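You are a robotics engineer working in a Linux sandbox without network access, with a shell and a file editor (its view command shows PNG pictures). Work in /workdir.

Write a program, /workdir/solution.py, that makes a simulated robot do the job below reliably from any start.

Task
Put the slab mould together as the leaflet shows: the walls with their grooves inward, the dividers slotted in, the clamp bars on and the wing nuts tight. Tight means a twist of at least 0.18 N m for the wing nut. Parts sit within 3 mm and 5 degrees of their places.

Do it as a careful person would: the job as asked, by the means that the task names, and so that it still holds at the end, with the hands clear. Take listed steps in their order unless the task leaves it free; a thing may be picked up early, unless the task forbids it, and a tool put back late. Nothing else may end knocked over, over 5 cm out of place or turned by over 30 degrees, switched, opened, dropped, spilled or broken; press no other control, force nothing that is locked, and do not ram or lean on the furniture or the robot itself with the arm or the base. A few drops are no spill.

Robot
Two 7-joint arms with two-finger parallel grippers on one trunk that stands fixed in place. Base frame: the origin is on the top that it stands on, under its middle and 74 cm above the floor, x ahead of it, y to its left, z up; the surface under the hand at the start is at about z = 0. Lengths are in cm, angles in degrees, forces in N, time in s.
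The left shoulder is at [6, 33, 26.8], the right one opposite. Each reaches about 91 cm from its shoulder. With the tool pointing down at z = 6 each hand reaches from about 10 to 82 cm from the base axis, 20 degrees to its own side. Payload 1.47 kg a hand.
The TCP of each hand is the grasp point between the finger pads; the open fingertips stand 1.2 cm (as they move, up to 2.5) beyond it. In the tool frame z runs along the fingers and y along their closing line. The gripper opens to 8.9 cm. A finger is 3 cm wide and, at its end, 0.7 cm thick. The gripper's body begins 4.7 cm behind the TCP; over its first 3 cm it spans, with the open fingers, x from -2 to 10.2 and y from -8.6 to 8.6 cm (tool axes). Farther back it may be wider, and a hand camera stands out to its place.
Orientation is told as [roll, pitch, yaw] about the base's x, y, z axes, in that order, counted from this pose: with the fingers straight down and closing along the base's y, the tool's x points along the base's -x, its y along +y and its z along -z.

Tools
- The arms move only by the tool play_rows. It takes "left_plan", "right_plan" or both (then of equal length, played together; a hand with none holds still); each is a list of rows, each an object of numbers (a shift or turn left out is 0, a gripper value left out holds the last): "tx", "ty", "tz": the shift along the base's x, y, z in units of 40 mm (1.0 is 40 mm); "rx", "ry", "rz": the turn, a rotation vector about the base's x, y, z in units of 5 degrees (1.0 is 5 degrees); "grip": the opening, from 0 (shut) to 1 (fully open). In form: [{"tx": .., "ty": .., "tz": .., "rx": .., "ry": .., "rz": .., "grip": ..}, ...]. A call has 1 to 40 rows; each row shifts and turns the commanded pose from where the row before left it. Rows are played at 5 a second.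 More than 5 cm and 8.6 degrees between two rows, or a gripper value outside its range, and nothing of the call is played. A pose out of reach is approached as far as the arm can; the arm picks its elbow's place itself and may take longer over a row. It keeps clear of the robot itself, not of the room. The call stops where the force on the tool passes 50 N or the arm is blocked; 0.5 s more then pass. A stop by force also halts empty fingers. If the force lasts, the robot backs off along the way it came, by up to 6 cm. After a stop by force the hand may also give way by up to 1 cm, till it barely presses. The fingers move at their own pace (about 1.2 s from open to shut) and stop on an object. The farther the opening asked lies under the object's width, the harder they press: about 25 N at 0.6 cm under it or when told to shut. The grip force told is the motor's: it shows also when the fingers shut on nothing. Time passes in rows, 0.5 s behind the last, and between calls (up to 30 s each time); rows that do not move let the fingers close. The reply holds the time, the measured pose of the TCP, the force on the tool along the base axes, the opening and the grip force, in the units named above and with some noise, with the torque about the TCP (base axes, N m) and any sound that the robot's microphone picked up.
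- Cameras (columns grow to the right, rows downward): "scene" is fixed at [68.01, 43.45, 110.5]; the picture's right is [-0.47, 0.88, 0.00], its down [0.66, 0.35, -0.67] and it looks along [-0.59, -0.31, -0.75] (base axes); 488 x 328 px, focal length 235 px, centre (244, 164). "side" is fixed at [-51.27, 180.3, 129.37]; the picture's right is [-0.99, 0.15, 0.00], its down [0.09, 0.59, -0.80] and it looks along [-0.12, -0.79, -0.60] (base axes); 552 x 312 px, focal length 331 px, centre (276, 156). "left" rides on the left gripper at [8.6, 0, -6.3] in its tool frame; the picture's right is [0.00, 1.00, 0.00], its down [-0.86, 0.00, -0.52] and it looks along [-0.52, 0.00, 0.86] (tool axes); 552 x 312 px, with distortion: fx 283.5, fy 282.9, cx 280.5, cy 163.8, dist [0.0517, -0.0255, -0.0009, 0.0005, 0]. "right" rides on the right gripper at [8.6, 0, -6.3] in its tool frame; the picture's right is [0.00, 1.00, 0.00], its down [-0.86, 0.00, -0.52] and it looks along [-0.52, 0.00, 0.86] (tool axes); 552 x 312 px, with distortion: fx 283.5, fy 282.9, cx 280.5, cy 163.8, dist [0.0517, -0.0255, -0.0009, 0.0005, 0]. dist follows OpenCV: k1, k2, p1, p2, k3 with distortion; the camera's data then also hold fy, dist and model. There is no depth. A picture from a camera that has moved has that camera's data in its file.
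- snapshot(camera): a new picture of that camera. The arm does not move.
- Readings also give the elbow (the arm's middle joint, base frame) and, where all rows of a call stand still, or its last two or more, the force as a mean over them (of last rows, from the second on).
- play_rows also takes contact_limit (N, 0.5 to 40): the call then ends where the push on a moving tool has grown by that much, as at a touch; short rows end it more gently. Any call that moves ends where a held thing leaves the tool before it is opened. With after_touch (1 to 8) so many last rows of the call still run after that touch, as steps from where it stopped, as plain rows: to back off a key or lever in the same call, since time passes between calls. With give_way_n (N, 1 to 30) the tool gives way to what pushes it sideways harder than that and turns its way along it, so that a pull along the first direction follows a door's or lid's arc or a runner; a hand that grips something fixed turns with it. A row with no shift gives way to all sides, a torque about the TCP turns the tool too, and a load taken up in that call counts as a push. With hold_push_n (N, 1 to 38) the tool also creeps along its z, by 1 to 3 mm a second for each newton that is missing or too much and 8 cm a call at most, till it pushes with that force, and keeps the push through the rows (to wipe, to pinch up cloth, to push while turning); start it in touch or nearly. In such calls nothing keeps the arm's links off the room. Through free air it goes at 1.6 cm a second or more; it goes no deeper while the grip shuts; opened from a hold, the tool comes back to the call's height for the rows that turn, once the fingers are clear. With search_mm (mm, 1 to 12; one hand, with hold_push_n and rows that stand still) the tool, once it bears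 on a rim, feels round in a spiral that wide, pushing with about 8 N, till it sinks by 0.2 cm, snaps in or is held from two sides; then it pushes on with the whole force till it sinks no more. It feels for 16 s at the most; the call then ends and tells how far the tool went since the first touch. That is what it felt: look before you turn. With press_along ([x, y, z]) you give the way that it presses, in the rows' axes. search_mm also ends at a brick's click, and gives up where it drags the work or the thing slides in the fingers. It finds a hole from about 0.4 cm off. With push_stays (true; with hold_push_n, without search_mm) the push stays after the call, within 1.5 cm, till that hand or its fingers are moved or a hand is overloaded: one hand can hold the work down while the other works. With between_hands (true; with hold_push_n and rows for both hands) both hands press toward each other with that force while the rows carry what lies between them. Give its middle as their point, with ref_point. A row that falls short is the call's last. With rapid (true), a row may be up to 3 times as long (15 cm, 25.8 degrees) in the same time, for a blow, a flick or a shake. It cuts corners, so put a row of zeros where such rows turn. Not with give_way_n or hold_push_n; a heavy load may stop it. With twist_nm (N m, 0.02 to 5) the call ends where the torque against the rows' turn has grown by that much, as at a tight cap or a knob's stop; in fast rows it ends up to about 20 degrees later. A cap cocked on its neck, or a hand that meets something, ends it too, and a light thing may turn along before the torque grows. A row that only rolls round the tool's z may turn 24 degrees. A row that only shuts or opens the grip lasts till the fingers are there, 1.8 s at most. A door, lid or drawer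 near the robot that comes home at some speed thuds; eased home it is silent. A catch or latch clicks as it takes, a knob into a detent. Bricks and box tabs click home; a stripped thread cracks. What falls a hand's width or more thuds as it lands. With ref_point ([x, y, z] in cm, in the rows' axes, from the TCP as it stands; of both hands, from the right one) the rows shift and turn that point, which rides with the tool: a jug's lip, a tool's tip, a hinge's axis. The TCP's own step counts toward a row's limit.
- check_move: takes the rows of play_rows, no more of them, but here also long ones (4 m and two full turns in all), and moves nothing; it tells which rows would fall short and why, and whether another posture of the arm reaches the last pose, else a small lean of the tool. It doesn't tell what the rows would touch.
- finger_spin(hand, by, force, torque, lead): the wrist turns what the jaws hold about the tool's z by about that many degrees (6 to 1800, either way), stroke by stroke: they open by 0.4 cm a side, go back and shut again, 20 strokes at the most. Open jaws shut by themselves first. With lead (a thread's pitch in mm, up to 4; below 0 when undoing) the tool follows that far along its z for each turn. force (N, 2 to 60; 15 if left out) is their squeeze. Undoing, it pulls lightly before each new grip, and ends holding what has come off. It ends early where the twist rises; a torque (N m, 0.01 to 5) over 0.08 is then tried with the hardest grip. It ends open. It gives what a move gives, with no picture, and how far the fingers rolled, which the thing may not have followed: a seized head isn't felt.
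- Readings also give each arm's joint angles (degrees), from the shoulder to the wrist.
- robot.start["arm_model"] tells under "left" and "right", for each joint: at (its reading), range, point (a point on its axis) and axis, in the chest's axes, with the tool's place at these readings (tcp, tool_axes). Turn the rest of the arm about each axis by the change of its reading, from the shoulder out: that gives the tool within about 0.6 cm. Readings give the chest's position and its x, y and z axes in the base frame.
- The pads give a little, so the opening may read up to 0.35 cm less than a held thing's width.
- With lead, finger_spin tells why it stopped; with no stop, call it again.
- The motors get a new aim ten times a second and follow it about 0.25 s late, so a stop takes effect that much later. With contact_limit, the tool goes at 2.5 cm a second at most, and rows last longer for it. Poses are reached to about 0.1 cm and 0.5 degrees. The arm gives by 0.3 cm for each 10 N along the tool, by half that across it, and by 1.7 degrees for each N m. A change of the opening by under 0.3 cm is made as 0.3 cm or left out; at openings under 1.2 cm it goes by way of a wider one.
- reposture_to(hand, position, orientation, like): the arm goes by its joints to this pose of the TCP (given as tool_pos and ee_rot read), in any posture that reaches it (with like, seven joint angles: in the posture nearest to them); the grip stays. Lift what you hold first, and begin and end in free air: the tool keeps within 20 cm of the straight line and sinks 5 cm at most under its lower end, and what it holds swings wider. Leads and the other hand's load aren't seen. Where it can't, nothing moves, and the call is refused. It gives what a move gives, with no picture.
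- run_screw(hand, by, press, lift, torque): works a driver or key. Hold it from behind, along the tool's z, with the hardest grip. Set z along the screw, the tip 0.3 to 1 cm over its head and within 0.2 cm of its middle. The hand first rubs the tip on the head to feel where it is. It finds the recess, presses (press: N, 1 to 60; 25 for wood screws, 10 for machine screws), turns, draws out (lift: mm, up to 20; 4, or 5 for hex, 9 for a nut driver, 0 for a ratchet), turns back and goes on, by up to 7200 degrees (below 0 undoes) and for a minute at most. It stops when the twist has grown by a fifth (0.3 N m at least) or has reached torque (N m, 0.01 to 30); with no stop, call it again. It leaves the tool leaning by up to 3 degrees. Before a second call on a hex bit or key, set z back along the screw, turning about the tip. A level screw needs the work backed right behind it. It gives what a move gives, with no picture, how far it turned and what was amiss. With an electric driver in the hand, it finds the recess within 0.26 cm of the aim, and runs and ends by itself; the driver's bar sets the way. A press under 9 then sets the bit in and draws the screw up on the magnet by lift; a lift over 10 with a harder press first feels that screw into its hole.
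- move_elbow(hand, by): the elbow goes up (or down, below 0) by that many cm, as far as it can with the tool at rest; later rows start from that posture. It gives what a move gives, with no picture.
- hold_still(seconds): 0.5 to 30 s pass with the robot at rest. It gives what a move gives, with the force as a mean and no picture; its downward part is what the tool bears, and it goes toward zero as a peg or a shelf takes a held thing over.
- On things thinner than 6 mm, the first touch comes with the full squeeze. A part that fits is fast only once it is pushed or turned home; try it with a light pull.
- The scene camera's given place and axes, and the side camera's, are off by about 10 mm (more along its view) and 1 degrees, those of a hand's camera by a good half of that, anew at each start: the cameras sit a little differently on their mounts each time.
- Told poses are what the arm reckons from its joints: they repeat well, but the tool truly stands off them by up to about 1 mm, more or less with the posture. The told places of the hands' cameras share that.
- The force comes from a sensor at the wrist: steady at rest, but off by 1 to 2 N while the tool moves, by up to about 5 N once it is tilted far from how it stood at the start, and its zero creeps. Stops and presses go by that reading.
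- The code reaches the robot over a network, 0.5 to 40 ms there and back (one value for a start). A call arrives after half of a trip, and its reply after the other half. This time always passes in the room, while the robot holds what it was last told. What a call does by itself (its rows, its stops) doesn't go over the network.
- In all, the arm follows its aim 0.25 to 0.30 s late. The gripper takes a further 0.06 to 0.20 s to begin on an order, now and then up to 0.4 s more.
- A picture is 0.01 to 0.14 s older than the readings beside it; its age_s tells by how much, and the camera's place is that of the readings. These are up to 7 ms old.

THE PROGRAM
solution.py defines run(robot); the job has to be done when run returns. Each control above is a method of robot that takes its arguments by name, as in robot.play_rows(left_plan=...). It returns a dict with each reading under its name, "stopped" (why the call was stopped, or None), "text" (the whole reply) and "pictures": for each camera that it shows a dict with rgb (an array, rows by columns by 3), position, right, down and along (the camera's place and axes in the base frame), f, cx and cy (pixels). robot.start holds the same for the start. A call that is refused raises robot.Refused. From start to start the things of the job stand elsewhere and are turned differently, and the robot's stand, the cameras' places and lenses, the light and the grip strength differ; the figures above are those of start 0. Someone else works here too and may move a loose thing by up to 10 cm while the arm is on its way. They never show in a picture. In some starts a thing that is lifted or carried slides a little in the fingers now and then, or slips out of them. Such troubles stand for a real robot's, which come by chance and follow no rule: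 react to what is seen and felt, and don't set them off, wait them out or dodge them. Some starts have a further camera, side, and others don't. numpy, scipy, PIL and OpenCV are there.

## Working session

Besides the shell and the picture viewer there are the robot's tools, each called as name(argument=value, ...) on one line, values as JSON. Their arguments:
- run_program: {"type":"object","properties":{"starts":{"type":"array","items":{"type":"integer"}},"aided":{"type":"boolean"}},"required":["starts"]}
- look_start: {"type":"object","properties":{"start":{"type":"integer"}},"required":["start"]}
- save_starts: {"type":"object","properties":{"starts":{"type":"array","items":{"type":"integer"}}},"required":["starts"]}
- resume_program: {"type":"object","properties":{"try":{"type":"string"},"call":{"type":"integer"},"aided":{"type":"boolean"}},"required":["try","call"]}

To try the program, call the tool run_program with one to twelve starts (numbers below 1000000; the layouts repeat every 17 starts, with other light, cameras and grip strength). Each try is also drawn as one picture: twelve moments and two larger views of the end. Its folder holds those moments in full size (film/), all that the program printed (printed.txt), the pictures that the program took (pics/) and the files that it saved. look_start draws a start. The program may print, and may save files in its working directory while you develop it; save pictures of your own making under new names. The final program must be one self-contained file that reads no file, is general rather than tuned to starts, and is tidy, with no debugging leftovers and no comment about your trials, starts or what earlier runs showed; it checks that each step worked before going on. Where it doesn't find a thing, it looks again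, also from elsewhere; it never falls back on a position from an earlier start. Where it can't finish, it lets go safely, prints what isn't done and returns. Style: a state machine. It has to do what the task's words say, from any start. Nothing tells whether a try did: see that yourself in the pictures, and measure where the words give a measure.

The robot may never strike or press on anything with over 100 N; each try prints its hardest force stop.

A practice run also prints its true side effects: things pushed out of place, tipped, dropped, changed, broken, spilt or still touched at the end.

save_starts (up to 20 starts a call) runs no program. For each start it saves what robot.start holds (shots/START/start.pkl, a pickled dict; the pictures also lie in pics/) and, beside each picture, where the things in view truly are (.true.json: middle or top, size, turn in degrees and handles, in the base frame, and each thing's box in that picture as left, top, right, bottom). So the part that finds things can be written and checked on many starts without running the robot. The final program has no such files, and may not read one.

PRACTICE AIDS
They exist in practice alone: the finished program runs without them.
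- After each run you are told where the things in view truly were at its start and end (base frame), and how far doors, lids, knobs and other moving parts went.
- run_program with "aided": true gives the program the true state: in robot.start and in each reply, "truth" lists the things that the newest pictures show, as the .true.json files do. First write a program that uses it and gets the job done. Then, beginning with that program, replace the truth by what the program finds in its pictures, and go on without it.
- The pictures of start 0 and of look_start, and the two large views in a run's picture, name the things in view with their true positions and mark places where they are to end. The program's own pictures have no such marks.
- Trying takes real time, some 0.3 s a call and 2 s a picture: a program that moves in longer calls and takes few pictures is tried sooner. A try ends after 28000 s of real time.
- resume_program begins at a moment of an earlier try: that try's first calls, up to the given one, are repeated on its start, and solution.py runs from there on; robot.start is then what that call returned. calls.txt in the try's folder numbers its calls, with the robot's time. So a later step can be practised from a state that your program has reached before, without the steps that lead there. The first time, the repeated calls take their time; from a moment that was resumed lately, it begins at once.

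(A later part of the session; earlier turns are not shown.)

run_program(starts=[68,70,71,74,75,77,78,79,80,81,83,84], aided=true)

```text
start 68: the program ran to its end; ended at 2868 s after 1645 calls; force stops 0; side effects: none; picture: runs/033_start68/film.png
truly, at the start (base frame, cm): slab mould base middle [28.8, -4.2, 4.7], turned 179.0 degrees; long wall middle [35.9, 20.0, 3.3], turned -180.0 degrees; short wall middle [35.9, 30.0, 3.3], turned -180.0 degrees; one-slot divider middle [35.9, -23.9, 3.0], turned -180.0 degrees; clamp bar middle [32.9, -32.4, 1.4], turned -180.0 degrees; long wall middle [35.9, 15.0, 3.3], turned -180.0 degrees; short wall middle [35.9, 25.0, 3.3], turned -180.0 degrees; one-slot divider middle [35.9, -27.6, 3.0], turned -180.0 degrees; clamp bar middle [32.9, -37.6, 1.4], turned -180.0 degrees; two-slot divider middle [35.9, -20.2, 3.0], turned -180.0 degrees; wing nut middle [45.4, 34.6, 0.6], turned 52.0 degrees; wing nut middle [44.7, 7.8, 0.6], turned -144.0 degrees; wing nut middle [36.7, 36.7, 0.6], turned 69.0 degrees; parts holder middle [32.9, 22.5, 1.0], turned -90.0 degrees; parts holder middle [32.9, -29.2, 1.0], turned -90.0 degrees; leaflet middle [58.6, -2.1, 13.3], turned -90.0 degrees
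truly, at the end (base frame, cm): slab mould base middle [28.7, -4.4, 4.7], turned 180.0 degrees; long wall middle [28.7, -13.2, 4.5], turned 0.0 degrees; short wall middle [19.8, -4.3, 4.5], turned -90.0 degrees; one-slot divider middle [31.6, -4.4, 4.8], turned 90.0 degrees; clamp bar middle [19.8, -4.2, 7.6], turned -90.0 degrees; long wall middle [28.8, 4.5, 4.5], turned 180.0 degrees; short wall middle [37.8, -4.4, 4.5], turned 90.0 degrees; one-slot divider middle [25.9, -4.4, 4.8], turned 90.0 degrees; clamp bar middle [37.8, -4.3, 7.6], turned -90.0 degrees; two-slot divider middle [28.8, -4.4, 4.8], turned 0.0 degrees; wing nut middle [37.6, -15.4, 9.2], turned -165.0 degrees; green cake slice middle [23.4, -58.4, 3.1], turned -90.0 degrees; pink cake slice middle [23.4, -48.6, 3.1], turned 90.0 degrees; cake stand middle [29.4, -77.0, 2.6], turned -90.0 degrees; pink cake slice middle [33.1, -58.4, 3.1], turned -90.0 degrees; green cake slice middle [33.1, -48.6, 3.1], turned 90.0 degrees
truly, parts that move: window handle turns from 0 (shut) to 90 (open) degrees: 0 at the start, 0 to 0 on the way, 0 at the end
Setback: no way was found to fetch a wing nut.
The mould is put together.

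start 70: the program ran to its end; ended at 3126 s after 1839 calls; force stops 0; side effects: none; picture: runs/033_start70/film.png
truly, at the start (base frame, cm): slab mould base middle [29.5, -2.4, 4.7], turned -85.0 degrees; long wall middle [35.9, 20.0, 3.3], turned 180.0 degrees; short wall middle [35.9, 30.0, 3.3], turned 180.0 degrees; one-slot divider middle [34.3, -24.2, 3.0], turned -178.0 degrees; clamp bar middle [31.7, -32.9, 1.4], turned -178.0 degrees; long wall middle [35.9, 15.0, 3.3], turned 180.0 degrees; short wall middle [35.9, 25.0, 3.3], turned 180.0 degrees; one-slot divider middle [34.5, -27.9, 3.0], turned -178.0 degrees; clamp bar middle [31.9, -38.1, 1.4], turned -178.0 degrees; two-slot divider middle [34.2, -20.5, 3.0], turned -178.0 degrees; wing nut middle [43.5, 36.3, 0.6], turned 83.0 degrees; parts holder middle [32.9, 22.5, 1.0], turned -90.0 degrees; leaflet middle [58.8, -5.4, 13.3], turned -89.0 degrees; parts holder middle [31.5, -29.7, 1.0], turned -88.0 degrees
truly, at the end (base frame, cm): slab mould base middle [29.4, -2.4, 4.7], turned -85.0 degrees; long wall middle [20.7, -3.2, 4.5], turned -85.0 degrees; short wall middle [30.3, -11.3, 4.5], turned 5.0 degrees; one-slot divider middle [29.7, -5.2, 4.8], turned -175.0 degrees; clamp bar middle [30.3, -11.3, 7.6], turned -175.0 degrees; long wall middle [38.2, -1.6, 4.5], turned 95.0 degrees; short wall middle [28.7, 6.6, 4.5], turned -175.0 degrees; one-slot divider middle [29.2, 0.4, 4.8], turned -175.0 degrees; clamp bar middle [28.7, 6.6, 7.6], turned -175.0 degrees; two-slot divider middle [29.4, -2.4, 4.8], turned 95.0 degrees; wing nut middle [39.6, 7.6, 9.2], turned -91.0 degrees; wing nut middle [41.2, -10.3, 9.2], turned -76.0 degrees; green cake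 slice middle [23.4, -58.4, 3.1], turned -90.0 degrees; pink cake slice middle [23.4, -48.6, 3.1], turned 90.0 degrees; cake stand middle [29.4, -77.0, 2.6], turned -90.0 degrees; pink cake slice middle [33.1, -58.4, 3.1], turned -90.0 degrees
Setback: the fingers missed the wing nut.
Setback: the wing nut did not go in.
The mould is put together.

start 71: the program ran to its end; ended at 1916 s after 832 calls; force stops 0; side effects: none; picture: runs/033_start71/film.png
truly, at the start (base frame, cm): slab mould base middle [34.5, -3.4, 4.7], turned -86.0 degrees; long wall middle [35.9, 20.0, 3.3], turned -180.0 degrees; short wall middle [35.9, 30.0, 3.3], turned -180.0 degrees; one-slot divider middle [35.9, -23.9, 3.0], turned -180.0 degrees; clamp bar middle [32.9, -32.4, 1.4], turned -180.0 degrees; long wall middle [35.9, 15.0, 3.3], turned -180.0 degrees; short wall middle [35.9, 25.0, 3.3], turned -180.0 degrees; one-slot divider middle [35.9, -27.6, 3.0], turned -180.0 degrees; clamp bar middle [30.6, -38.4, 1.4], turned 11.0 degrees; two-slot divider middle [35.9, -20.2, 3.0], turned -180.0 degrees; wing nut middle [33.1, 38.6, 0.6], turned 176.0 degrees; wing nut middle [55.4, 30.9, 0.6], turned 36.0 degrees; parts holder middle [32.9, -29.2, 1.0], turned -90.0 degrees; parts holder middle [32.9, 22.5, 1.0], turned -90.0 degrees; leaflet middle [59.4, -3.0, 13.3], turned -90.0 degrees; soap blackberry middle [42.4, -46.0, 1.4], turned -90.0 degrees
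truly, at the end (base frame, cm): slab mould base middle [34.5, -3.4, 4.7], turned -86.0 degrees; long wall middle [25.7, -4.1, 4.5], turned -86.0 degrees; short wall middle [35.2, -12.4, 4.5], turned 4.0 degrees; one-slot divider middle [34.7, -6.2, 4.8], turned -176.0 degrees; clamp bar middle [32.9, -32.5, 1.4], turned 180.0 degrees; long wall middle [43.3, -2.7, 4.5], turned 94.0 degrees; short wall middle [33.9, 5.7, 4.5], turned -176.0 degrees; one-slot divider middle [36.3, -17.0, 1.7], turned -178.0 degrees; clamp bar middle [30.6, -38.4, 1.4], turned 11.0 degrees; two-slot divider middle [34.5, -3.4, 4.8], turned -86.0 degrees; wing nut middle [10.8, -3.8, 0.6], turned 159.0 degrees; green cake slice middle [23.4, -58.4, 3.1], turned -90.0 degrees; pink cake slice middle [23.4, -48.6, 3.1], turned 90.0 degrees; cake stand middle [29.4, -77.0, 2.6], turned -90.0 degrees; pink cake slice middle [33.1, -58.4, 3.1], turned -90.0 degrees; green cake slice middle [33.1, -48.6, 3.1], turned 90.0 degrees
truly, parts that move: window handle turns from 0 (shut) to 90 (open) degrees: 0 at the start, 0 to 0 on the way, 0 at the end
Setback: the long wall slipped out of the right hand.
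Setback: the one-slot divider did not go in.
Setback: the one-slot divider slipped out of the left hand.
Setback: the one-slot divider had to be pushed free.
Setback: no way was found to fetch a one-slot divider.
Setback: no way was found to fetch a one-slot divider.
Setback: no way was found to fetch a one-slot divider.
Setback: no way was found to fetch a one-slot divider.
Setback: no way was found to fetch a one-slot divider.
Setback: no way was found to fetch a one-slot divider.
Setback: no way was found to fetch a one-slot divider.
Setback: no way was found to fetch a one-slot divider.
Setback: no way was found to fetch a one-slot divider.
Setback: no way was found to fetch a one-slot divider.
Setback: no way was found to fetch a one-slot divider.
Setback: no way was found to fetch a one-slot divider.
Setback: no way was found to fetch a one-slot divider.
Setback: no way was found to fetch a one-slot divider.
Setback: no way was found to fetch a one-slot divider.
Not done: one-slot divider, clamp bar, clamp bar, wing nut, wing nut, wing nut, wing nut, tightening the wing nuts.

start 74: the program ran to its end; ended at 2726 s after 1326 calls; force stops 0; side effects: none; picture: runs/033_start74/film.png
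truly, at the start (base frame, cm): slab mould base middle [32.9, -3.0, 4.7], turned -93.0 degrees; long wall middle [35.9, 20.0, 3.3], turned -180.0 degrees; short wall middle [35.9, 30.0, 3.3], turned -180.0 degrees; one-slot divider middle [35.8, -25.0, 3.0], turned -180.0 degrees; clamp bar middle [32.8, -33.6, 1.4], turned -180.0 degrees; long wall middle [35.9, 15.0, 3.3], turned -180.0 degrees; short wall middle [35.9, 25.0, 3.3], turned -180.0 degrees; one-slot divider middle [35.8, -28.7, 3.0], turned -180.0 degrees; clamp bar middle [32.8, -38.8, 1.4], turned -180.0 degrees; two-slot divider middle [35.8, -21.3, 3.0], turned -180.0 degrees; wing nut middle [32.4, 35.3, 0.6], turned 44.0 degrees; parts holder middle [32.8, -30.3, 1.0], turned -90.0 degrees; parts holder middle [32.9, 22.5, 1.0], turned -90.0 degrees; soap blackberry middle [42.4, -46.0, 1.4], turned -90.0 degrees; leaflet middle [59.5, -3.0, 13.3], turned -89.0 degrees; green cake slice middle [33.1, -48.6, 3.1], turned 90.0 degrees
truly, at the end (base frame, cm): slab mould base middle [32.9, -3.0, 4.7], turned -92.0 degrees; long wall middle [24.1, -2.7, 4.5], turned -92.0 degrees; short wall middle [32.6, -12.1, 4.5], turned -2.0 degrees; one-slot divider middle [32.8, -5.9, 4.8], turned 178.0 degrees; clamp bar middle [32.5, -12.0, 7.6], turned 178.0 degrees; long wall middle [41.7, -3.4, 4.5], turned 88.0 degrees; short wall middle [33.3, 6.0, 4.5], turned 178.0 degrees; one-slot divider middle [33.1, -0.2, 4.8], turned 178.0 degrees; clamp bar middle [33.3, 6.0, 7.6], turned 178.0 degrees; two-slot divider middle [32.9, -3.0, 4.8], turned -92.0 degrees; wing nut middle [31.0, -3.8, 3.2], turned -103.0 degrees; green cake slice middle [23.4, -58.4, 3.1], turned -90.0 degrees; pink cake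 slice middle [23.4, -48.6, 3.1], turned 90.0 degrees; cake stand middle [29.4, -77.0, 2.6], turned -90.0 degrees; pink cake slice middle [33.1, -58.4, 3.1], turned -90.0 degrees; green cake slice middle [33.1, -48.6, 3.1], turned 90.0 degrees
Setback: the long wall did not go in.
Setback: the clamp bar slipped out of the right hand.
Setback: the wing nut slipped out of the right hand.
Setback: the wing nut slipped out of the left hand.
Setback: the left hand did not arrive: it fell short.
Setback: the wing nut slipped out of the left hand.
Setback: no way was found to fetch a wing nut.
Setback: no way was found to fetch a wing nut.
Setback: no way was found to fetch a wing nut.
Setback: no way was found to fetch a wing nut.
Setback: no way was found to fetch a wing nut.
Setback: no way was found to fetch a wing nut.
Setback: no way was found to fetch a wing nut.
Setback: no way was found to fetch a wing nut.
Setback: no way was found to fetch a wing nut.
Setback: no way was found to fetch a wing nut.
Setback: no way was found to fetch a wing nut.
Setback: no way was found to fetch a wing nut.
Setback: no way was found to fetch a wing nut.
Setback: no way was found to fetch a wing nut.
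Setback: no way was found to fetch a wing nut.
Not done: wing nut, tightening the wing nuts.

start 75: the program ran to its end; ended at 2579 s after 1525 calls; force stops 0; side effects: none; picture: runs/033_start75/film.png
truly, at the start (base frame, cm): slab mould base middle [30.1, -33.4, 4.7], turned -90.0 degrees; long wall middle [35.9, -10.0, 3.3], turned -180.0 degrees; short wall middle [35.9, 0.0, 3.3], turned -180.0 degrees; one-slot divider middle [34.9, -54.7, 3.0], turned 179.0 degrees; clamp bar middle [31.8, -63.2, 1.4], turned 179.0 degrees; long wall middle [35.9, -15.0, 3.3], turned -180.0 degrees; short wall middle [35.9, -5.0, 3.3], turned -180.0 degrees; one-slot divider middle [34.9, -58.4, 3.0], turned 179.0 degrees; clamp bar middle [38.4, -70.0, 1.5], turned 12.0 degrees; two-slot divider middle [35.0, -51.0, 3.0], turned 179.0 degrees; wing nut middle [41.4, 3.7, 0.9], turned -180.0 degrees; parts holder middle [32.9, -7.5, 1.0], turned -90.0 degrees; leaflet middle [59.6, -30.5, 13.3], turned -91.0 degrees; pink cake slice middle [23.4, -78.6, 3.1], turned 90.0 degrees; green cake slice middle [23.4, -88.4, 3.1], turned -90.0 degrees; green cake slice middle [33.1, -78.6, 3.1], turned 90.0 degrees
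truly, at the end (base frame, cm): slab mould base middle [33.7, -33.5, 4.7], turned -90.0 degrees; long wall middle [42.6, -33.5, 4.5], turned 90.0 degrees; short wall middle [33.8, -42.6, 4.5], turned 0.0 degrees; one-slot divider middle [33.7, -30.7, 4.8], turned -180.0 degrees; clamp bar middle [33.9, -42.5, 7.6], turned -180.0 degrees; long wall middle [24.9, -33.6, 4.5], turned -90.0 degrees; short wall middle [33.7, -24.5, 4.5], turned -180.0 degrees; one-slot divider middle [33.8, -36.4, 4.8], turned -180.0 degrees; clamp bar middle [33.7, -24.5, 7.6], turned 0.0 degrees; two-slot divider middle [33.8, -33.6, 4.8], turned -90.0 degrees; wing nut middle [44.8, -42.5, 9.2], turned -162.0 degrees; wing nut middle [22.7, -24.6, 9.2], turned -132.0 degrees; wing nut middle [44.7, -24.5, 9.2], turned -165.0 degrees; wing nut middle [22.8, -42.6, 9.2], turned 170.0 degrees; pink cake slice middle [23.4, -78.6, 3.1], turned 90.0 degrees; parts holder middle [31.9, -60.0, 1.0], turned -91.0 degrees
Setback: the wing nut is not where it was.
The mould is put together.

start 77: the program ran to its end; ended at 2582 s after 1495 calls; force stops 0; side effects: none; picture: runs/033_start77/film.png
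truly, at the start (base frame, cm): slab mould base middle [34.2, -12.7, 4.7], turned -180.0 degrees; long wall middle [35.9, 10.0, 3.3], turned -180.0 degrees; short wall middle [35.9, 20.0, 3.3], turned -180.0 degrees; one-slot divider middle [32.1, -34.1, 3.0], turned -180.0 degrees; clamp bar middle [29.1, -42.6, 1.4], turned -180.0 degrees; long wall middle [35.9, 5.0, 3.3], turned -180.0 degrees; short wall middle [35.9, 15.0, 3.3], turned -180.0 degrees; one-slot divider middle [32.1, -37.8, 3.0], turned -180.0 degrees; clamp bar middle [29.1, -47.8, 1.4], turned -180.0 degrees; two-slot divider middle [32.1, -30.4, 3.0], turned -180.0 degrees; green cake slice middle [33.1, -58.6, 3.1], turned 90.0 degrees; soap blackberry middle [42.4, -56.0, 1.4], turned -90.0 degrees; soap blackberry middle [42.4, -61.0, 1.4], turned -90.0 degrees; pink cake slice middle [23.4, -58.6, 3.1], turned 90.0 degrees; big soap raspberry middle [42.4, -66.0, 1.4], turned -90.0 degrees; cake parts tray middle [32.9, -63.5, 0.6], turned -90.0 degrees
truly, at the end (base frame, cm): slab mould base middle [34.3, -12.9, 4.7], turned -180.0 degrees; long wall middle [34.4, -21.7, 4.5], turned 0.0 degrees; short wall middle [25.3, -13.0, 4.5], turned -90.0 degrees; one-slot divider middle [37.2, -12.8, 4.8], turned -90.0 degrees; clamp bar middle [25.3, -12.8, 7.6], turned -90.0 degrees; long wall middle [34.3, -4.0, 4.5], turned -180.0 degrees; short wall middle [43.3, -12.9, 4.5], turned 91.0 degrees; one-slot divider middle [31.4, -12.9, 4.8], turned -90.0 degrees; clamp bar middle [43.3, -12.7, 7.6], turned -90.0 degrees; two-slot divider middle [34.3, -12.9, 4.8], turned 0.0 degrees; wing nut middle [25.2, -1.9, 9.2], turned -40.0 degrees; wing nut middle [43.3, -23.8, 9.2], turned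 -46.0 degrees; green cake slice middle [23.4, -68.4, 3.1], turned -90.0 degrees; pink cake slice middle [23.4, -58.6, 3.1], turned 90.0 degrees; pink cake slice middle [33.1, -68.4, 3.1], turned -90.0 degrees; green cake slice middle [33.1, -58.6, 3.1], turned 90.0 degrees
The mould is put together.

start 78: the program ran to its end; ended at 2772 s after 1601 calls; force stops 0; side effects: none; picture: runs/033_start78/film.png
truly, at the start (base frame, cm): slab mould base middle [30.4, -12.7, 4.7], turned -93.0 degrees; long wall middle [35.9, 10.0, 3.3], turned 180.0 degrees; short wall middle [35.9, 20.0, 3.3], turned 180.0 degrees; one-slot divider middle [35.9, -33.9, 3.0], turned 180.0 degrees; clamp bar middle [32.9, -42.4, 1.4], turned -180.0 degrees; long wall middle [35.9, 5.0, 3.3], turned 180.0 degrees; short wall middle [35.9, 15.0, 3.3], turned 180.0 degrees; one-slot divider middle [35.9, -37.6, 3.0], turned 180.0 degrees; clamp bar middle [32.9, -47.6, 1.4], turned -180.0 degrees; two-slot divider middle [35.9, -30.2, 3.0], turned 180.0 degrees; leaflet middle [59.7, -13.2, 13.3], turned -88.0 degrees; parts holder middle [32.9, -39.2, 1.0], turned -90.0 degrees; green cake slice middle [33.1, -58.6, 3.1], turned 90.0 degrees; soap blackberry middle [42.4, -56.0, 1.4], turned -90.0 degrees; pink cake slice middle [23.4, -58.6, 3.1], turned 90.0 degrees; soap blackberry middle [42.4, -61.0, 1.4], turned -90.0 degrees
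truly, at the end (base frame, cm): slab mould base middle [30.1, -12.6, 4.7], turned -94.0 degrees; long wall middle [38.9, -13.1, 4.5], turned 86.0 degrees; short wall middle [29.6, -21.6, 4.5], turned -4.0 degrees; one-slot divider middle [30.3, -9.7, 4.8], turned 176.0 degrees; clamp bar middle [29.6, -21.5, 7.6], turned 176.0 degrees; long wall middle [21.4, -11.9, 4.5], turned -94.0 degrees; short wall middle [30.8, -3.6, 4.5], turned 176.0 degrees; one-slot divider middle [30.0, -15.4, 4.8], turned -4.0 degrees; clamp bar middle [30.8, -3.6, 7.6], turned 176.0 degrees; two-slot divider middle [30.2, -12.5, 4.8], turned -94.0 degrees; wing nut middle [41.7, -4.3, 9.2], turned -167.0 degrees; wing nut middle [40.5, -22.3, 9.2], turned -118.0 degrees; green cake slice middle [23.4, -68.4, 3.1], turned -90.0 degrees; pink cake slice middle [23.4, -58.6, 3.1], turned 90.0 degrees; pink cake slice middle [33.1, -68.4, 3.1], turned -90.0 degrees; green cake slice middle [33.1, -58.6, 3.1], turned 90.0 degrees
The mould is put together.

start 79: the program ran to its end; ended at 2868 s after 1699 calls; force stops 0; side effects: none; picture: runs/033_start79/film.png
truly, at the start (base frame, cm): slab mould base middle [32.8, -21.9, 4.7], turned -88.0 degrees; long wall middle [35.9, 0.0, 3.3], turned -180.0 degrees; short wall middle [35.9, 10.0, 3.3], turned -180.0 degrees; one-slot divider middle [34.4, -43.9, 3.0], turned 180.0 degrees; clamp bar middle [31.4, -52.4, 1.4], turned 180.0 degrees; long wall middle [35.9, -5.0, 3.3], turned -180.0 degrees; short wall middle [35.9, 5.0, 3.3], turned -180.0 degrees; one-slot divider middle [34.4, -47.6, 3.0], turned 180.0 degrees; clamp bar middle [31.4, -57.6, 1.4], turned 180.0 degrees; two-slot divider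 middle [34.4, -40.2, 3.0], turned 180.0 degrees; parts holder middle [31.4, -49.2, 1.0], turned -90.0 degrees; parts holder middle [32.9, 2.5, 1.0], turned -90.0 degrees; green cake slice middle [33.1, -68.6, 3.1], turned 90.0 degrees; soap blackberry middle [42.4, -66.0, 1.4], turned -90.0 degrees; leaflet middle [59.4, -23.0, 13.3], turned -90.0 degrees; pink cake slice middle [23.4, -68.6, 3.1], turned 90.0 degrees
truly, at the end (base frame, cm): slab mould base middle [32.6, -22.0, 4.7], turned -89.0 degrees; long wall middle [41.5, -21.8, 4.5], turned 91.0 degrees; short wall middle [33.0, -31.0, 4.5], turned 1.0 degrees; one-slot divider middle [32.8, -24.9, 4.8], turned -179.0 degrees; clamp bar middle [33.0, -31.0, 7.6], turned -178.0 degrees; long wall middle [23.8, -22.2, 4.5], turned -89.0 degrees; short wall middle [32.5, -13.0, 4.5], turned -179.0 degrees; one-slot divider middle [32.6, -19.2, 4.8], turned -179.0 degrees; clamp bar middle [32.5, -12.9, 7.6], turned -179.0 degrees; two-slot divider middle [32.7, -22.0, 4.8], turned 91.0 degrees; wing nut middle [43.4, -12.7, 9.2], turned -77.0 degrees; wing nut middle [21.9, -31.2, 9.2], turned -140.0 degrees; wing nut middle [21.4, -13.2, 9.2], turned -106.0 degrees; wing nut middle [43.9, -30.7, 9.2], turned -111.0 degrees; pink cake slice middle [23.4, -68.6, 3.1], turned 90.0 degrees; green cake slice middle [23.4, -78.4, 3.1], turned -90.0 degrees
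Setback: the long wall did not go in.
Setback: the long wall slipped out of the right hand.
Setback: the left hand did not arrive: it fell short.
The mould is put together.

start 80: the program ran to its end; ended at 3868 s after 2227 calls; force stops 0; side effects: none; picture: runs/033_start80/film.png
truly, at the start (base frame, cm): slab mould base middle [30.9, -11.6, 4.7], turned -89.0 degrees; long wall middle [35.9, 10.0, 3.3], turned -180.0 degrees; short wall middle [35.9, 20.0, 3.3], turned -180.0 degrees; one-slot divider middle [34.0, -33.1, 3.0], turned -177.0 degrees; clamp bar middle [31.6, -41.8, 1.4], turned -177.0 degrees; long wall middle [35.9, 5.0, 3.3], turned -180.0 degrees; short wall middle [35.9, 15.0, 3.3], turned -180.0 degrees; one-slot divider middle [34.3, -36.8, 3.0], turned -177.0 degrees; clamp bar middle [27.1, -49.7, 1.6], turned -163.0 degrees; two-slot divider middle [33.8, -29.4, 3.0], turned -177.0 degrees; wing nut middle [9.6, 15.4, 0.6], turned -155.0 degrees; wing nut middle [24.2, 27.3, 0.6], turned -147.0 degrees; wing nut middle [10.5, -4.3, 0.6], turned 92.0 degrees; wing nut middle [8.7, 8.6, 0.6], turned 160.0 degrees; leaflet middle [58.9, -15.1, 13.3], turned -93.0 degrees; green cake slice middle [32.8, -57.9, 3.1], turned 93.0 degrees
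truly, at the end (base frame, cm): slab mould base middle [30.7, -11.3, 4.7], turned -89.0 degrees; long wall middle [39.5, -11.1, 4.5], turned 91.0 degrees; short wall middle [30.9, -20.3, 4.5], turned -179.0 degrees; one-slot divider middle [30.7, -14.1, 4.8], turned -179.0 degrees; clamp bar middle [30.6, -2.4, 7.6], turned -179.0 degrees; long wall middle [21.9, -11.5, 4.5], turned -89.0 degrees; short wall middle [30.5, -2.3, 4.5], turned -179.0 degrees; one-slot divider middle [30.7, -8.4, 4.8], turned -179.0 degrees; clamp bar middle [31.0, -20.2, 7.6], turned -179.0 degrees; two-slot divider middle [30.7, -11.3, 4.8], turned 91.0 degrees; wing nut middle [41.9, -20.1, 9.2], turned -111.0 degrees; wing nut middle [41.5, -2.1, 9.2], turned -164.0 degrees; wing nut middle [19.9, -20.5, 9.2], turned -96.0 degrees; wing nut middle [19.5, -2.5, 9.2], turned -11.0 degrees; green cake slice middle [23.7, -68.3, 3.1], turned -87.0 degrees; pink cake slice middle [23.1, -58.5, 3.1], turned 93.0 degrees
Setback: the short wall slipped out of the right hand.
Setback: the one-slot divider did not go in.
Setback: the wing nut slipped out of the left hand.
Setback: the wing nut slipped out of the right hand.
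Setback: the wing nut slipped out of the right hand.
Setback: the wing nut did not go in.
Setback: the wing nut did not go in.
Setback: the wing nut slipped out of the right hand.
Setback: the wing nut slipped out of the right hand.
The mould is put together.

start 81: the program ran to its end; ended at 3121 s after 1444 calls; force stops 0; side effects: none; picture: runs/033_start81/film.png
truly, at the start (base frame, cm): slab mould base middle [30.0, 27.9, 4.7], turned -91.0 degrees; long wall middle [35.9, 50.0, 3.3], turned -180.0 degrees; short wall middle [35.9, 60.0, 3.3], turned -180.0 degrees; one-slot divider middle [35.9, 6.1, 3.0], turned -180.0 degrees; clamp bar middle [32.9, -2.4, 1.4], turned -180.0 degrees; long wall middle [35.9, 45.0, 3.3], turned -180.0 degrees; short wall middle [35.9, 55.0, 3.3], turned -180.0 degrees; one-slot divider middle [35.9, 2.4, 3.0], turned -180.0 degrees; clamp bar middle [26.5, -10.7, 1.6], turned -167.0 degrees; two-slot divider middle [35.9, 9.8, 3.0], turned -180.0 degrees; wing nut middle [19.2, 66.6, 0.6], turned 4.0 degrees; wing nut middle [20.7, 44.2, 1.4], turned 32.0 degrees; wing nut middle [22.9, 60.9, 1.4], turned -6.0 degrees; wing nut middle [2.6, 45.0, 0.6], turned -163.0 degrees; parts holder middle [32.9, 0.8, 1.0], turned -90.0 degrees; soap blackberry middle [42.4, -16.0, 1.4], turned -90.0 degrees
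truly, at the end (base frame, cm): slab mould base middle [33.5, 28.0, 4.7], turned -91.0 degrees; long wall middle [42.3, 27.8, 4.5], turned 89.0 degrees; short wall middle [33.7, 37.0, 4.5], turned 179.0 degrees; one-slot divider middle [33.4, 25.2, 4.8], turned 179.0 degrees; clamp bar middle [33.3, 19.0, 7.6], turned 179.0 degrees; long wall middle [24.6, 28.2, 4.5], turned -91.0 degrees; short wall middle [33.2, 19.0, 4.5], turned -1.0 degrees; one-slot divider middle [33.5, 30.9, 4.8], turned 179.0 degrees; clamp bar middle [33.8, 37.0, 7.6], turned -2.0 degrees; two-slot divider middle [33.5, 28.0, 4.8], turned 89.0 degrees; wing nut middle [44.7, 36.7, 9.3], turned -4.0 degrees; wing nut middle [35.6, 41.8, 1.1], turned -125.0 degrees; cake stand middle [29.4, -47.0, 2.6], turned -90.0 degrees; parts holder middle [32.9, 52.5, 1.0], turned -90.0 degrees
Setback: the wing nut slipped out of the left hand.
Setback: no way was found to fetch a wing nut.
Setback: no way was found to fetch a wing nut.
Setback: no way was found to fetch a wing nut.
Setback: no way was found to fetch a wing nut.
Setback: no way was found to fetch a wing nut.
Setback: no way was found to fetch a wing nut.
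Setback: no way was found to fetch a wing nut.
Setback: no way was found to fetch a wing nut.
Setback: no way was found to fetch a wing nut.
Setback: no way was found to fetch a wing nut.
Setback: no way was found to fetch a wing nut.
Setback: no way was found to fetch a wing nut.
Setback: no way was found to fetch a wing nut.
Setback: no way was found to fetch a wing nut.
Setback: no way was found to fetch a wing nut.
Setback: no way was found to fetch a wing nut.
Setback: no way was found to fetch a wing nut.
Not done: wing nut, tightening the wing nuts.

start 83: the program ran to its end; ended at 2727 s after 1593 calls; force stops 0; side effects: none; picture: runs/033_start83/film.png
truly, at the start (base frame, cm): slab mould base middle [31.3, -3.3, 4.7], turned -87.0 degrees; long wall middle [34.4, 19.3, 3.3], turned -179.0 degrees; short wall middle [34.2, 29.3, 3.3], turned -179.0 degrees; one-slot divider middle [33.3, -24.4, 3.0], turned -178.0 degrees; clamp bar middle [30.6, -33.1, 1.4], turned -178.0 degrees; long wall middle [34.5, 14.3, 3.3], turned -179.0 degrees; short wall middle [34.3, 24.3, 3.3], turned -179.0 degrees; one-slot divider middle [33.5, -28.1, 3.0], turned -178.0 degrees; clamp bar middle [30.8, -38.3, 1.4], turned -178.0 degrees; two-slot divider middle [33.2, -20.7, 3.0], turned -178.0 degrees; wing nut middle [43.0, 38.9, 0.6], turned -49.0 degrees; leaflet middle [59.6, -2.4, 13.3], turned -90.0 degrees; parts holder middle [31.4, 21.8, 1.0], turned -89.0 degrees; parts holder middle [30.5, -29.8, 1.0], turned -88.0 degrees; soap blackberry middle [42.4, -46.0, 1.4], turned -90.0 degrees; green cake slice middle [33.1, -48.6, 3.1], turned 90.0 degrees
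truly, at the end (base frame, cm): slab mould base middle [31.3, -3.6, 4.7], turned -86.0 degrees; long wall middle [22.4, -4.2, 4.5], turned -86.0 degrees; short wall middle [31.8, -12.6, 4.5], turned 4.0 degrees; one-slot divider middle [31.4, -6.5, 4.8], turned -176.0 degrees; clamp bar middle [31.9, -12.5, 7.6], turned -176.0 degrees; long wall middle [40.1, -3.0, 4.5], turned 94.0 degrees; short wall middle [30.7, 5.4, 4.5], turned -176.0 degrees; one-slot divider middle [31.1, -0.8, 4.8], turned -176.0 degrees; clamp bar middle [30.7, 5.4, 7.6], turned -176.0 degrees; two-slot divider middle [31.2, -3.6, 4.8], turned 94.0 degrees; wing nut middle [20.9, -13.3, 9.2], turned -33.0 degrees; green cake slice middle [23.4, -58.4, 3.1], turned -90.0 degrees; pink cake slice middle [23.4, -48.6, 3.1], turned 90.0 degrees; cake stand middle [29.4, -77.0, 2.6], turned -90.0 degrees; pink cake slice middle [33.1, -58.4, 3.1], turned -90.0 degrees; green cake slice middle [33.1, -48.6, 3.1], turned 90.0 degrees
The mould is put together.

start 84: the program ran to its end; ended at 1482 s after 733 calls; force stops 1, the hardest at 50 N; side effects: none; picture: runs/033_start84/film.png
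truly, at the start (base frame, cm): slab mould base middle [33.4, -32.1, 4.7], turned -92.0 degrees; long wall middle [35.9, -10.0, 3.3], turned -180.0 degrees; short wall middle [35.9, 0.0, 3.3], turned -180.0 degrees; one-slot divider middle [36.9, -53.8, 3.0], turned -180.0 degrees; clamp bar middle [33.9, -62.4, 1.4], turned -180.0 degrees; long wall middle [35.9, -15.0, 3.3], turned -180.0 degrees; short wall middle [35.9, -5.0, 3.3], turned -180.0 degrees; one-slot divider middle [36.9, -57.5, 3.0], turned -180.0 degrees; clamp bar middle [43.4, -69.7, 1.4], turned 178.0 degrees; two-slot divider middle [36.9, -50.1, 3.0], turned -180.0 degrees; parts holder middle [32.9, -7.5, 1.0], turned -90.0 degrees; leaflet middle [59.4, -33.0, 13.3], turned -90.0 degrees; parts holder middle [33.9, -59.1, 1.0], turned -90.0 degrees; green cake slice middle [33.1, -78.6, 3.1], turned 90.0 degrees; soap blackberry middle [42.4, -76.0, 1.4], turned -90.0 degrees; pink cake slice middle [23.4, -78.6, 3.1], turned 90.0 degrees
truly, at the end (base frame, cm): slab mould base middle [33.4, -32.1, 4.7], turned -92.0 degrees; long wall middle [42.2, -32.5, 4.5], turned 87.0 degrees; short wall middle [33.0, -41.2, 4.5], turned -2.0 degrees; one-slot divider middle [36.9, -53.3, 3.0], turned -180.0 degrees; clamp bar middle [34.0, -62.0, 1.4], turned -180.0 degrees; long wall middle [23.9, -31.8, 4.5], turned -92.0 degrees; short wall middle [33.8, -23.2, 4.5], turned 177.0 degrees; one-slot divider middle [36.9, -57.0, 3.0], turned -180.0 degrees; clamp bar middle [43.4, -69.3, 1.4], turned 178.0 degrees; two-slot divider middle [6.1, -17.9, 0.5], turned 134.0 degrees; wing nut middle [15.9, -2.3, 0.6], turned -176.0 degrees; wing nut middle [2.3, -18.3, 0.8], turned -136.0 degrees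; wing nut middle [11.1, -17.9, 0.6], turned 86.0 degrees; pink cake slice middle [23.4, -78.6, 3.1], turned 90.0 degrees; green cake slice middle [33.1, -78.6, 3.1], turned 90.0 degrees; green cake slice middle [23.4, -88.4, 3.1], turned -90.0 degrees
Setback: the long wall did not go in.
Setback: the two-slot divider slipped out of the right hand.
Setback: the right hand could not take the two-slot divider.
Setback: the right hand could not take the two-slot divider.
Setback: the two-slot divider did not meet the mould as it should.
Setback: the two-slot divider did not meet the mould as it should.
Setback: the two-slot divider did not meet the mould as it should.
Setback: the two-slot divider did not meet the mould as it should.
Setback: the two-slot divider did not meet the mould as it should.
Setback: the two-slot divider did not meet the mould as it should.
Setback: the two-slot divider did not meet the mould as it should.
Setback: the two-slot divider did not meet the mould as it should.
Setback: the two-slot divider did not meet the mould as it should.
Setback: the two-slot divider did not meet the mould as it should.
Setback: the two-slot divider did not meet the mould as it should.
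Setback: the two-slot divider did not meet the mould as it should.
Setback: the two-slot divider did not meet the mould as it should.
Not done: two-slot divider, one-slot divider, one-slot divider, clamp bar, clamp bar, wing nut, wing nut, wing nut, wing nut, tightening the wing nuts.
```

```bash
cd /workdir && cat lg.sh && grep -n "TROUBLE\|^  plan\|^  find\|pushed" runs/033_start71/out.txt | cut -c1-260 | head -40
```

```text
#!/bin/bash
# compact log: lg.sh RUN [from-call] [grep -v pattern]
sed -e 's/np.float64(\([^)]*\))/\1/g; s/array(\(\[[^]]*\]\))/\1/g; s/  */ /g; s/\[ /[/g; s/ ,/,/g; s/ \]/]/g' runs/$1/out.txt | awk -v c=${2:-0} '/^== /{on=($4>=c)} on' | grep -v -E "reposture|notches|singles|standing|^ ?$|^== carry${3:+|$3}" | cut -c1-${W:-200}
62:  plan long wall [35.907 15.001  3.349] [('right', array([ 1.6  , -0.   ,  4.825]), array([ 0.,  0., -1.]), np.float64(0.1), array([ 0. , -8.8,  2. ]), 0)] [] None
76:   TROUBLE the long wall slipped out of the right hand
93:  find long wall [39.25 -1.37  2.  ] [(array([36.754, -2.542,  3.244]), array([-0.002, -1.   ,  0.025]))]
95:  plan long wall [36.754 -2.542  3.244] [('left', array([-3.5 , -1.92,  2.5 ]), array([ 0.,  1., -0.]), np.float64(0.0), None, 0), ('right', array([ 1.6  , -0.   ,  4.825]), array([ 0.,  0., -1.]), np.float64(0.1), array([ 0. , -8.8,  2. ]), 0)] [array([ 38
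140:  plan long wall [35.897 19.999  3.364] [('right', array([-1.6  ,  0.   ,  4.825]), array([ 0.,  0., -1.]), np.float64(0.6), array([0. , 8.8, 2. ]), 0)] [] None
176:  plan short wall [35.895 25.01   3.376] [('right', array([ 1.5  , -0.   ,  4.825]), array([ 0.,  0., -1.]), np.float64(0.1), array([9., 0., 2.]), 0)] [] None
214:  plan short wall [35.898 29.995  3.375] [('left', array([-1.5  ,  0.   ,  4.825]), array([ 0.,  0., -1.]), np.float64(0.1), array([-9.,  0.,  2.]), 0)] [] None
255:  plan two-slot divider [ 35.808 -20.142   3.04 ] [('left', array([-1.5  ,  0.   ,  4.188]), array([ 0.,  0., -1.]), np.float64(0.1), array([0. , 0. , 2.6]), 0)] [] None
296:  plan one-slot divider [ 35.889 -23.826   3.043] [('left', array([ 2.4  , -0.   ,  4.188]), array([ 0.,  0., -1.]), np.float64(0.0), array([-2.87,  0.  ,  2.6 ]), 180)] [] None
328:   TROUBLE the one-slot divider did not go in
363:  plan one-slot divider [ 35.876 -27.524   3.04 ] [('left', array([ 2.4  , -0.   ,  4.188]), array([ 0.,  0., -1.]), np.float64(0.2), array([2.87, 0.  , 2.6 ]), 180)] [] None
373:   TROUBLE the one-slot divider slipped out of the left hand
395:  find one-slot divider [ 35.36 -13.63   2.  ] [(array([ 34.322, -16.885,   1.987]), array([-0.011, -0.892,  0.453]))]
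397:  plan one-slot divider [ 34.322 -16.885   1.987] [('left', array([-11.19 ,  -2.919,   3.682]), array([ 0.011,  0.892, -0.453]), np.float64(2.8), None, 0)] [] None
407:  pushed [3.988 0.315 0.   ] [ 3.99   0.287 -0.068]
408:   TROUBLE the one-slot divider had to be pushed free
427:  find one-slot divider [ 38.586 -16.576   2.   ] [(array([ 36.141, -16.924,   1.75 ]), array([-0.009, -0.936,  0.353]))]
429:   TROUBLE no way was found to fetch a one-slot divider
444:  find one-slot divider [ 36.141 -16.924   2.   ] [(array([ 36.162, -16.904,   1.75 ]), array([-0.009, -0.942,  0.335]))]
446:   TROUBLE no way was found to fetch a one-slot divider
460:  find one-slot divider [ 36.162 -16.904   2.   ] [(array([ 36.158, -16.906,   1.739]), array([-0.008, -0.949,  0.316]))]
462:   TROUBLE no way was found to fetch a one-slot divider
476:  find one-slot divider [ 36.158 -16.906   2.   ] [(array([ 36.138, -16.924,   1.741]), array([-0.008, -0.941,  0.338]))]
478:   TROUBLE no way was found to fetch a one-slot divider
492:  find one-slot divider [ 36.138 -16.924   2.   ] [(array([ 36.142, -16.909,   1.719]), array([-0.009, -0.945,  0.328]))]
494:   TROUBLE no way was found to fetch a one-slot divider
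508:  find one-slot divider [ 36.142 -16.909   2.   ] [(array([ 36.151, -16.914,   1.749]), array([0.008, 0.944, 0.33 ]))]
510:   TROUBLE no way was found to fetch a one-slot divider
524:  find one-slot divider [ 36.151 -16.914   2.   ] [(array([ 36.142, -16.917,   1.74 ]), array([-0.008, -0.941,  0.339]))]
526:   TROUBLE no way was found to fetch a one-slot divider
540:  find one-slot divider [ 36.142 -16.917   2.   ] [(array([ 36.151, -16.901,   1.738]), array([-0.007, -0.948,  0.318]))]
542:   TROUBLE no way was found to fetch a one-slot divider
556:  find one-slot divider [ 36.151 -16.901   2.   ] [(array([ 36.164, -16.896,   1.768]), array([-0.008, -0.945,  0.327]))]
558:   TROUBLE no way was found to fetch a one-slot divider
572:  find one-slot divider [ 36.164 -16.896   2.   ] [(array([ 36.149, -16.915,   1.742]), array([-0.008, -0.942,  0.337]))]
574:   TROUBLE no way was found to fetch a one-slot divider
588:  find one-slot divider [ 36.149 -16.915   2.   ] [(array([ 36.158, -16.909,   1.751]), array([-0.008, -0.944,  0.33 ]))]
590:   TROUBLE no way was found to fetch a one-slot divider
604:  find one-slot divider [ 36.158 -16.909   2.   ] [(array([ 36.146, -16.908,   1.748]), array([-0.008, -0.945,  0.326]))]
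606:   TROUBLE no way was found to fetch a one-slot divider
```

```bash
cd /workdir && for s in 74 81; do grep -n "TROUBLE\|^  plan wing\|^  find" runs/033_start$s/out.txt | cut -c1-260 | head -24; echo; done
```

```text
131:   TROUBLE the long wall did not go in
419:   TROUBLE the clamp bar slipped out of the right hand
433:  find clamp bar [ 37.42 -33.56   2.  ] [(array([ 32.799, -33.551,   1.319]), array([ 0.001, -0.014,  1.   ]))]
478:  plan wing nut [12.192 -7.048  0.53 ] [('right', array([0.081, 2.218, 0.572]), array([-0.031, -0.802,  0.596]), np.float64(3.9), None, 0), ('left', array([0.   , 0.   , 3.787]), array([ 0.,  0., -1.]), np.float64(0.1), array([  9. , -11. ,   8.2]), 150)] 
488:   TROUBLE the wing nut slipped out of the right hand
508:  find wing nut [12.64 -7.26  2.  ] [(array([11.885, -7.08 ,  0.533]), array([ 0.106,  0.891, -0.441]))]
510:  plan wing nut [11.885 -7.08   0.533] [('left', array([ 0.409,  1.942, -0.003]), array([ 0.017, -0.969,  0.246]), np.float64(1.5), None, 0)] [] [ 35.709 -24.955   3.276]
539:  find wing nut [ 35.76 -24.92   2.  ] [(array([ 36.447, -24.819,   1.364]), array([-0.149,  0.924, -0.353]))]
541:  plan wing nut [ 36.447 -24.819   1.364] [('left', array([-0.305,  1.583,  0.095]), array([ 0.149, -0.924,  0.353]), np.float64(0.7), None, 0), ('right', array([0.   , 0.   , 3.787]), array([ 0.,  0., -1.]), np.float64(0.2), array([  9. , -11. ,   8.2]), 
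616:  plan wing nut [14.966  8.433  0.518] [('right', array([-0.164,  1.886, -0.148]), array([ 0.062, -0.965,  0.255]), np.float64(1.3), None, 0), ('left', array([0.   , 0.   , 3.787]), array([ 0.,  0., -1.]), np.float64(0.4), array([ -9. , -11. ,   8.2]), 180
678:  plan wing nut [32.436 35.353  0.601] [('left', array([ 0.113,  1.853, -0.104]), array([-0.044, -0.969,  0.243]), np.float64(1.7), None, 0), ('right', array([0.   , 0.   , 3.787]), array([ 0.,  0., -1.]), np.float64(0.2), array([ 9. , 11. ,  8.2]), 240)] 
687:   TROUBLE the wing nut slipped out of the left hand
700:  find wing nut [32.26 35.56  2.  ] [(array([32.947, 35.077,  0.587]), array([-0.16 ,  0.928, -0.336]))]
702:  plan wing nut [32.947 35.077  0.587] [('left', array([-0.376,  1.749, -0.366]), array([ 0.157, -0.979,  0.133]), np.float64(2.1), None, 0), ('right', array([0.   , 0.   , 3.787]), array([ 0.,  0., -1.]), np.float64(0.2), array([ 9. , 11. ,  8.2]), 240)] 
764:  plan wing nut [14.728 26.621  0.603] [('left', array([0.178, 2.421, 0.928]), array([ 0.205, -0.969, -0.138]), np.float64(7.2), None, 0)] [] [ 35.709 -24.955   3.276]
776:   TROUBLE the left hand did not arrive: it fell short
785:   TROUBLE the wing nut slipped out of the left hand
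799:  find wing nut [29.06 -8.48  2.  ] [(array([30.997, -3.815,  3.155]), array([-0.068,  0.911, -0.407]))]
801:   TROUBLE no way was found to fetch a wing nut
806:  find wing nut [30.997 -3.815  2.   ] [(array([30.988, -3.854,  3.234]), array([-0.085,  0.907, -0.413]))]
808:   TROUBLE no way was found to fetch a wing nut
814:  find wing nut [30.988 -3.854  2.   ] [(array([30.973, -3.861,  3.205]), array([-0.075,  0.911, -0.405]))]
816:   TROUBLE no way was found to fetch a wing nut
821:  find wing nut [30.973 -3.861  2.   ] [(array([30.971, -3.88 ,  3.19 ]), array([-0.063,  0.915, -0.399]))]

453:  plan wing nut [19.2   66.778  0.691] [('left', array([0.306, 2.073, 0.449]), array([-0.125, -0.857,  0.5  ]), np.float64(1.6), None, 0), ('right', array([0.   , 0.   , 3.787]), array([ 0.,  0., -1.]), np.float64(0.7), array([ -9. , -11. ,   8.2]), 210)] 
525:  plan wing nut [20.707 44.278  1.43 ] [('left', array([0.295, 2.245, 0.434]), array([-0.268, -0.91 ,  0.316]), np.float64(1.8), None, 0)] [] [35.913 -4.525  3.321]
550:  find wing nut [35.85 -4.57  2.  ] [(array([35.933, -4.103,  1.382]), array([-0.152,  0.935, -0.321]))]
552:  plan wing nut [35.933 -4.103  1.382] [('right', array([-0.313,  1.64 ,  0.137]), array([ 0.152, -0.935,  0.321]), np.float64(1.2), None, 0), ('left', array([0.   , 0.   , 3.787]), array([ 0.,  0., -1.]), np.float64(0.4), array([  9. , -11. ,   8.2]), 180
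622:  plan wing nut [ 2.558 45.093  0.536] [('left', array([-0.009,  2.306,  0.265]), array([-0.258, -0.957,  0.13 ]), np.float64(5.5), None, 0)] [] [35.913 -4.525  3.321]
636:   TROUBLE the wing nut slipped out of the left hand
654:  find wing nut [39.13 41.54  2.  ] [(array([35.515, 41.729,  0.984]), array([ 0.178,  0.836, -0.519]))]
656:  plan wing nut [22.837 60.891  1.423] [('left', array([0.349, 2.108, 0.099]), array([-0.176, -0.846,  0.503]), np.float64(1.4), None, 0)] [] [35.913 -4.525  3.321]
677:  find wing nut [35.92 -4.56  2.  ] [(array([35.702, -4.238,  1.426]), array([ 0.122,  0.9  , -0.419]))]
679:  plan wing nut [35.702 -4.238  1.426] [('right', array([0.25 , 1.503, 0.001]), array([-0.122, -0.9  ,  0.419]), np.float64(1.2), None, 0), ('left', array([0.   , 0.   , 3.787]), array([ 0.,  0., -1.]), np.float64(0.9), array([-9. , 11. ,  8.2]), 120)] [ar
770:   TROUBLE no way was found to fetch a wing nut
784:  find wing nut [35.515 41.729  2.   ] [(array([35.526, 41.835,  1.047]), array([ 0.214,  0.798, -0.564]))]
786:   TROUBLE no way was found to fetch a wing nut
799:  find wing nut [35.526 41.835  2.   ] [(array([35.526, 41.835,  0.986]), array([ 0.252,  0.804, -0.539]))]
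801:   TROUBLE no way was found to fetch a wing nut
814:  find wing nut [35.526 41.835  2.   ] [(array([35.54 , 41.852,  1.013]), array([ 0.231,  0.79 , -0.569]))]
816:   TROUBLE no way was found to fetch a wing nut
829:  find wing nut [35.54  41.852  2.   ] [(array([35.515, 41.832,  1.037]), array([ 0.223,  0.799, -0.558]))]
831:   TROUBLE no way was found to fetch a wing nut
844:  find wing nut [35.515 41.832  2.   ] [(array([35.524, 41.852,  1.034]), array([ 0.223,  0.8  , -0.557]))]
846:   TROUBLE no way was found to fetch a wing nut
859:  find wing nut [35.524 41.852  2.   ] [(array([35.516, 41.846,  1.047]), array([ 0.207,  0.792, -0.574]))]
861:   TROUBLE no way was found to fetch a wing nut
874:  find wing nut [35.516 41.846  2.   ] [(array([35.532, 41.858,  1.055]), array([ 0.211,  0.792, -0.573]))]
```

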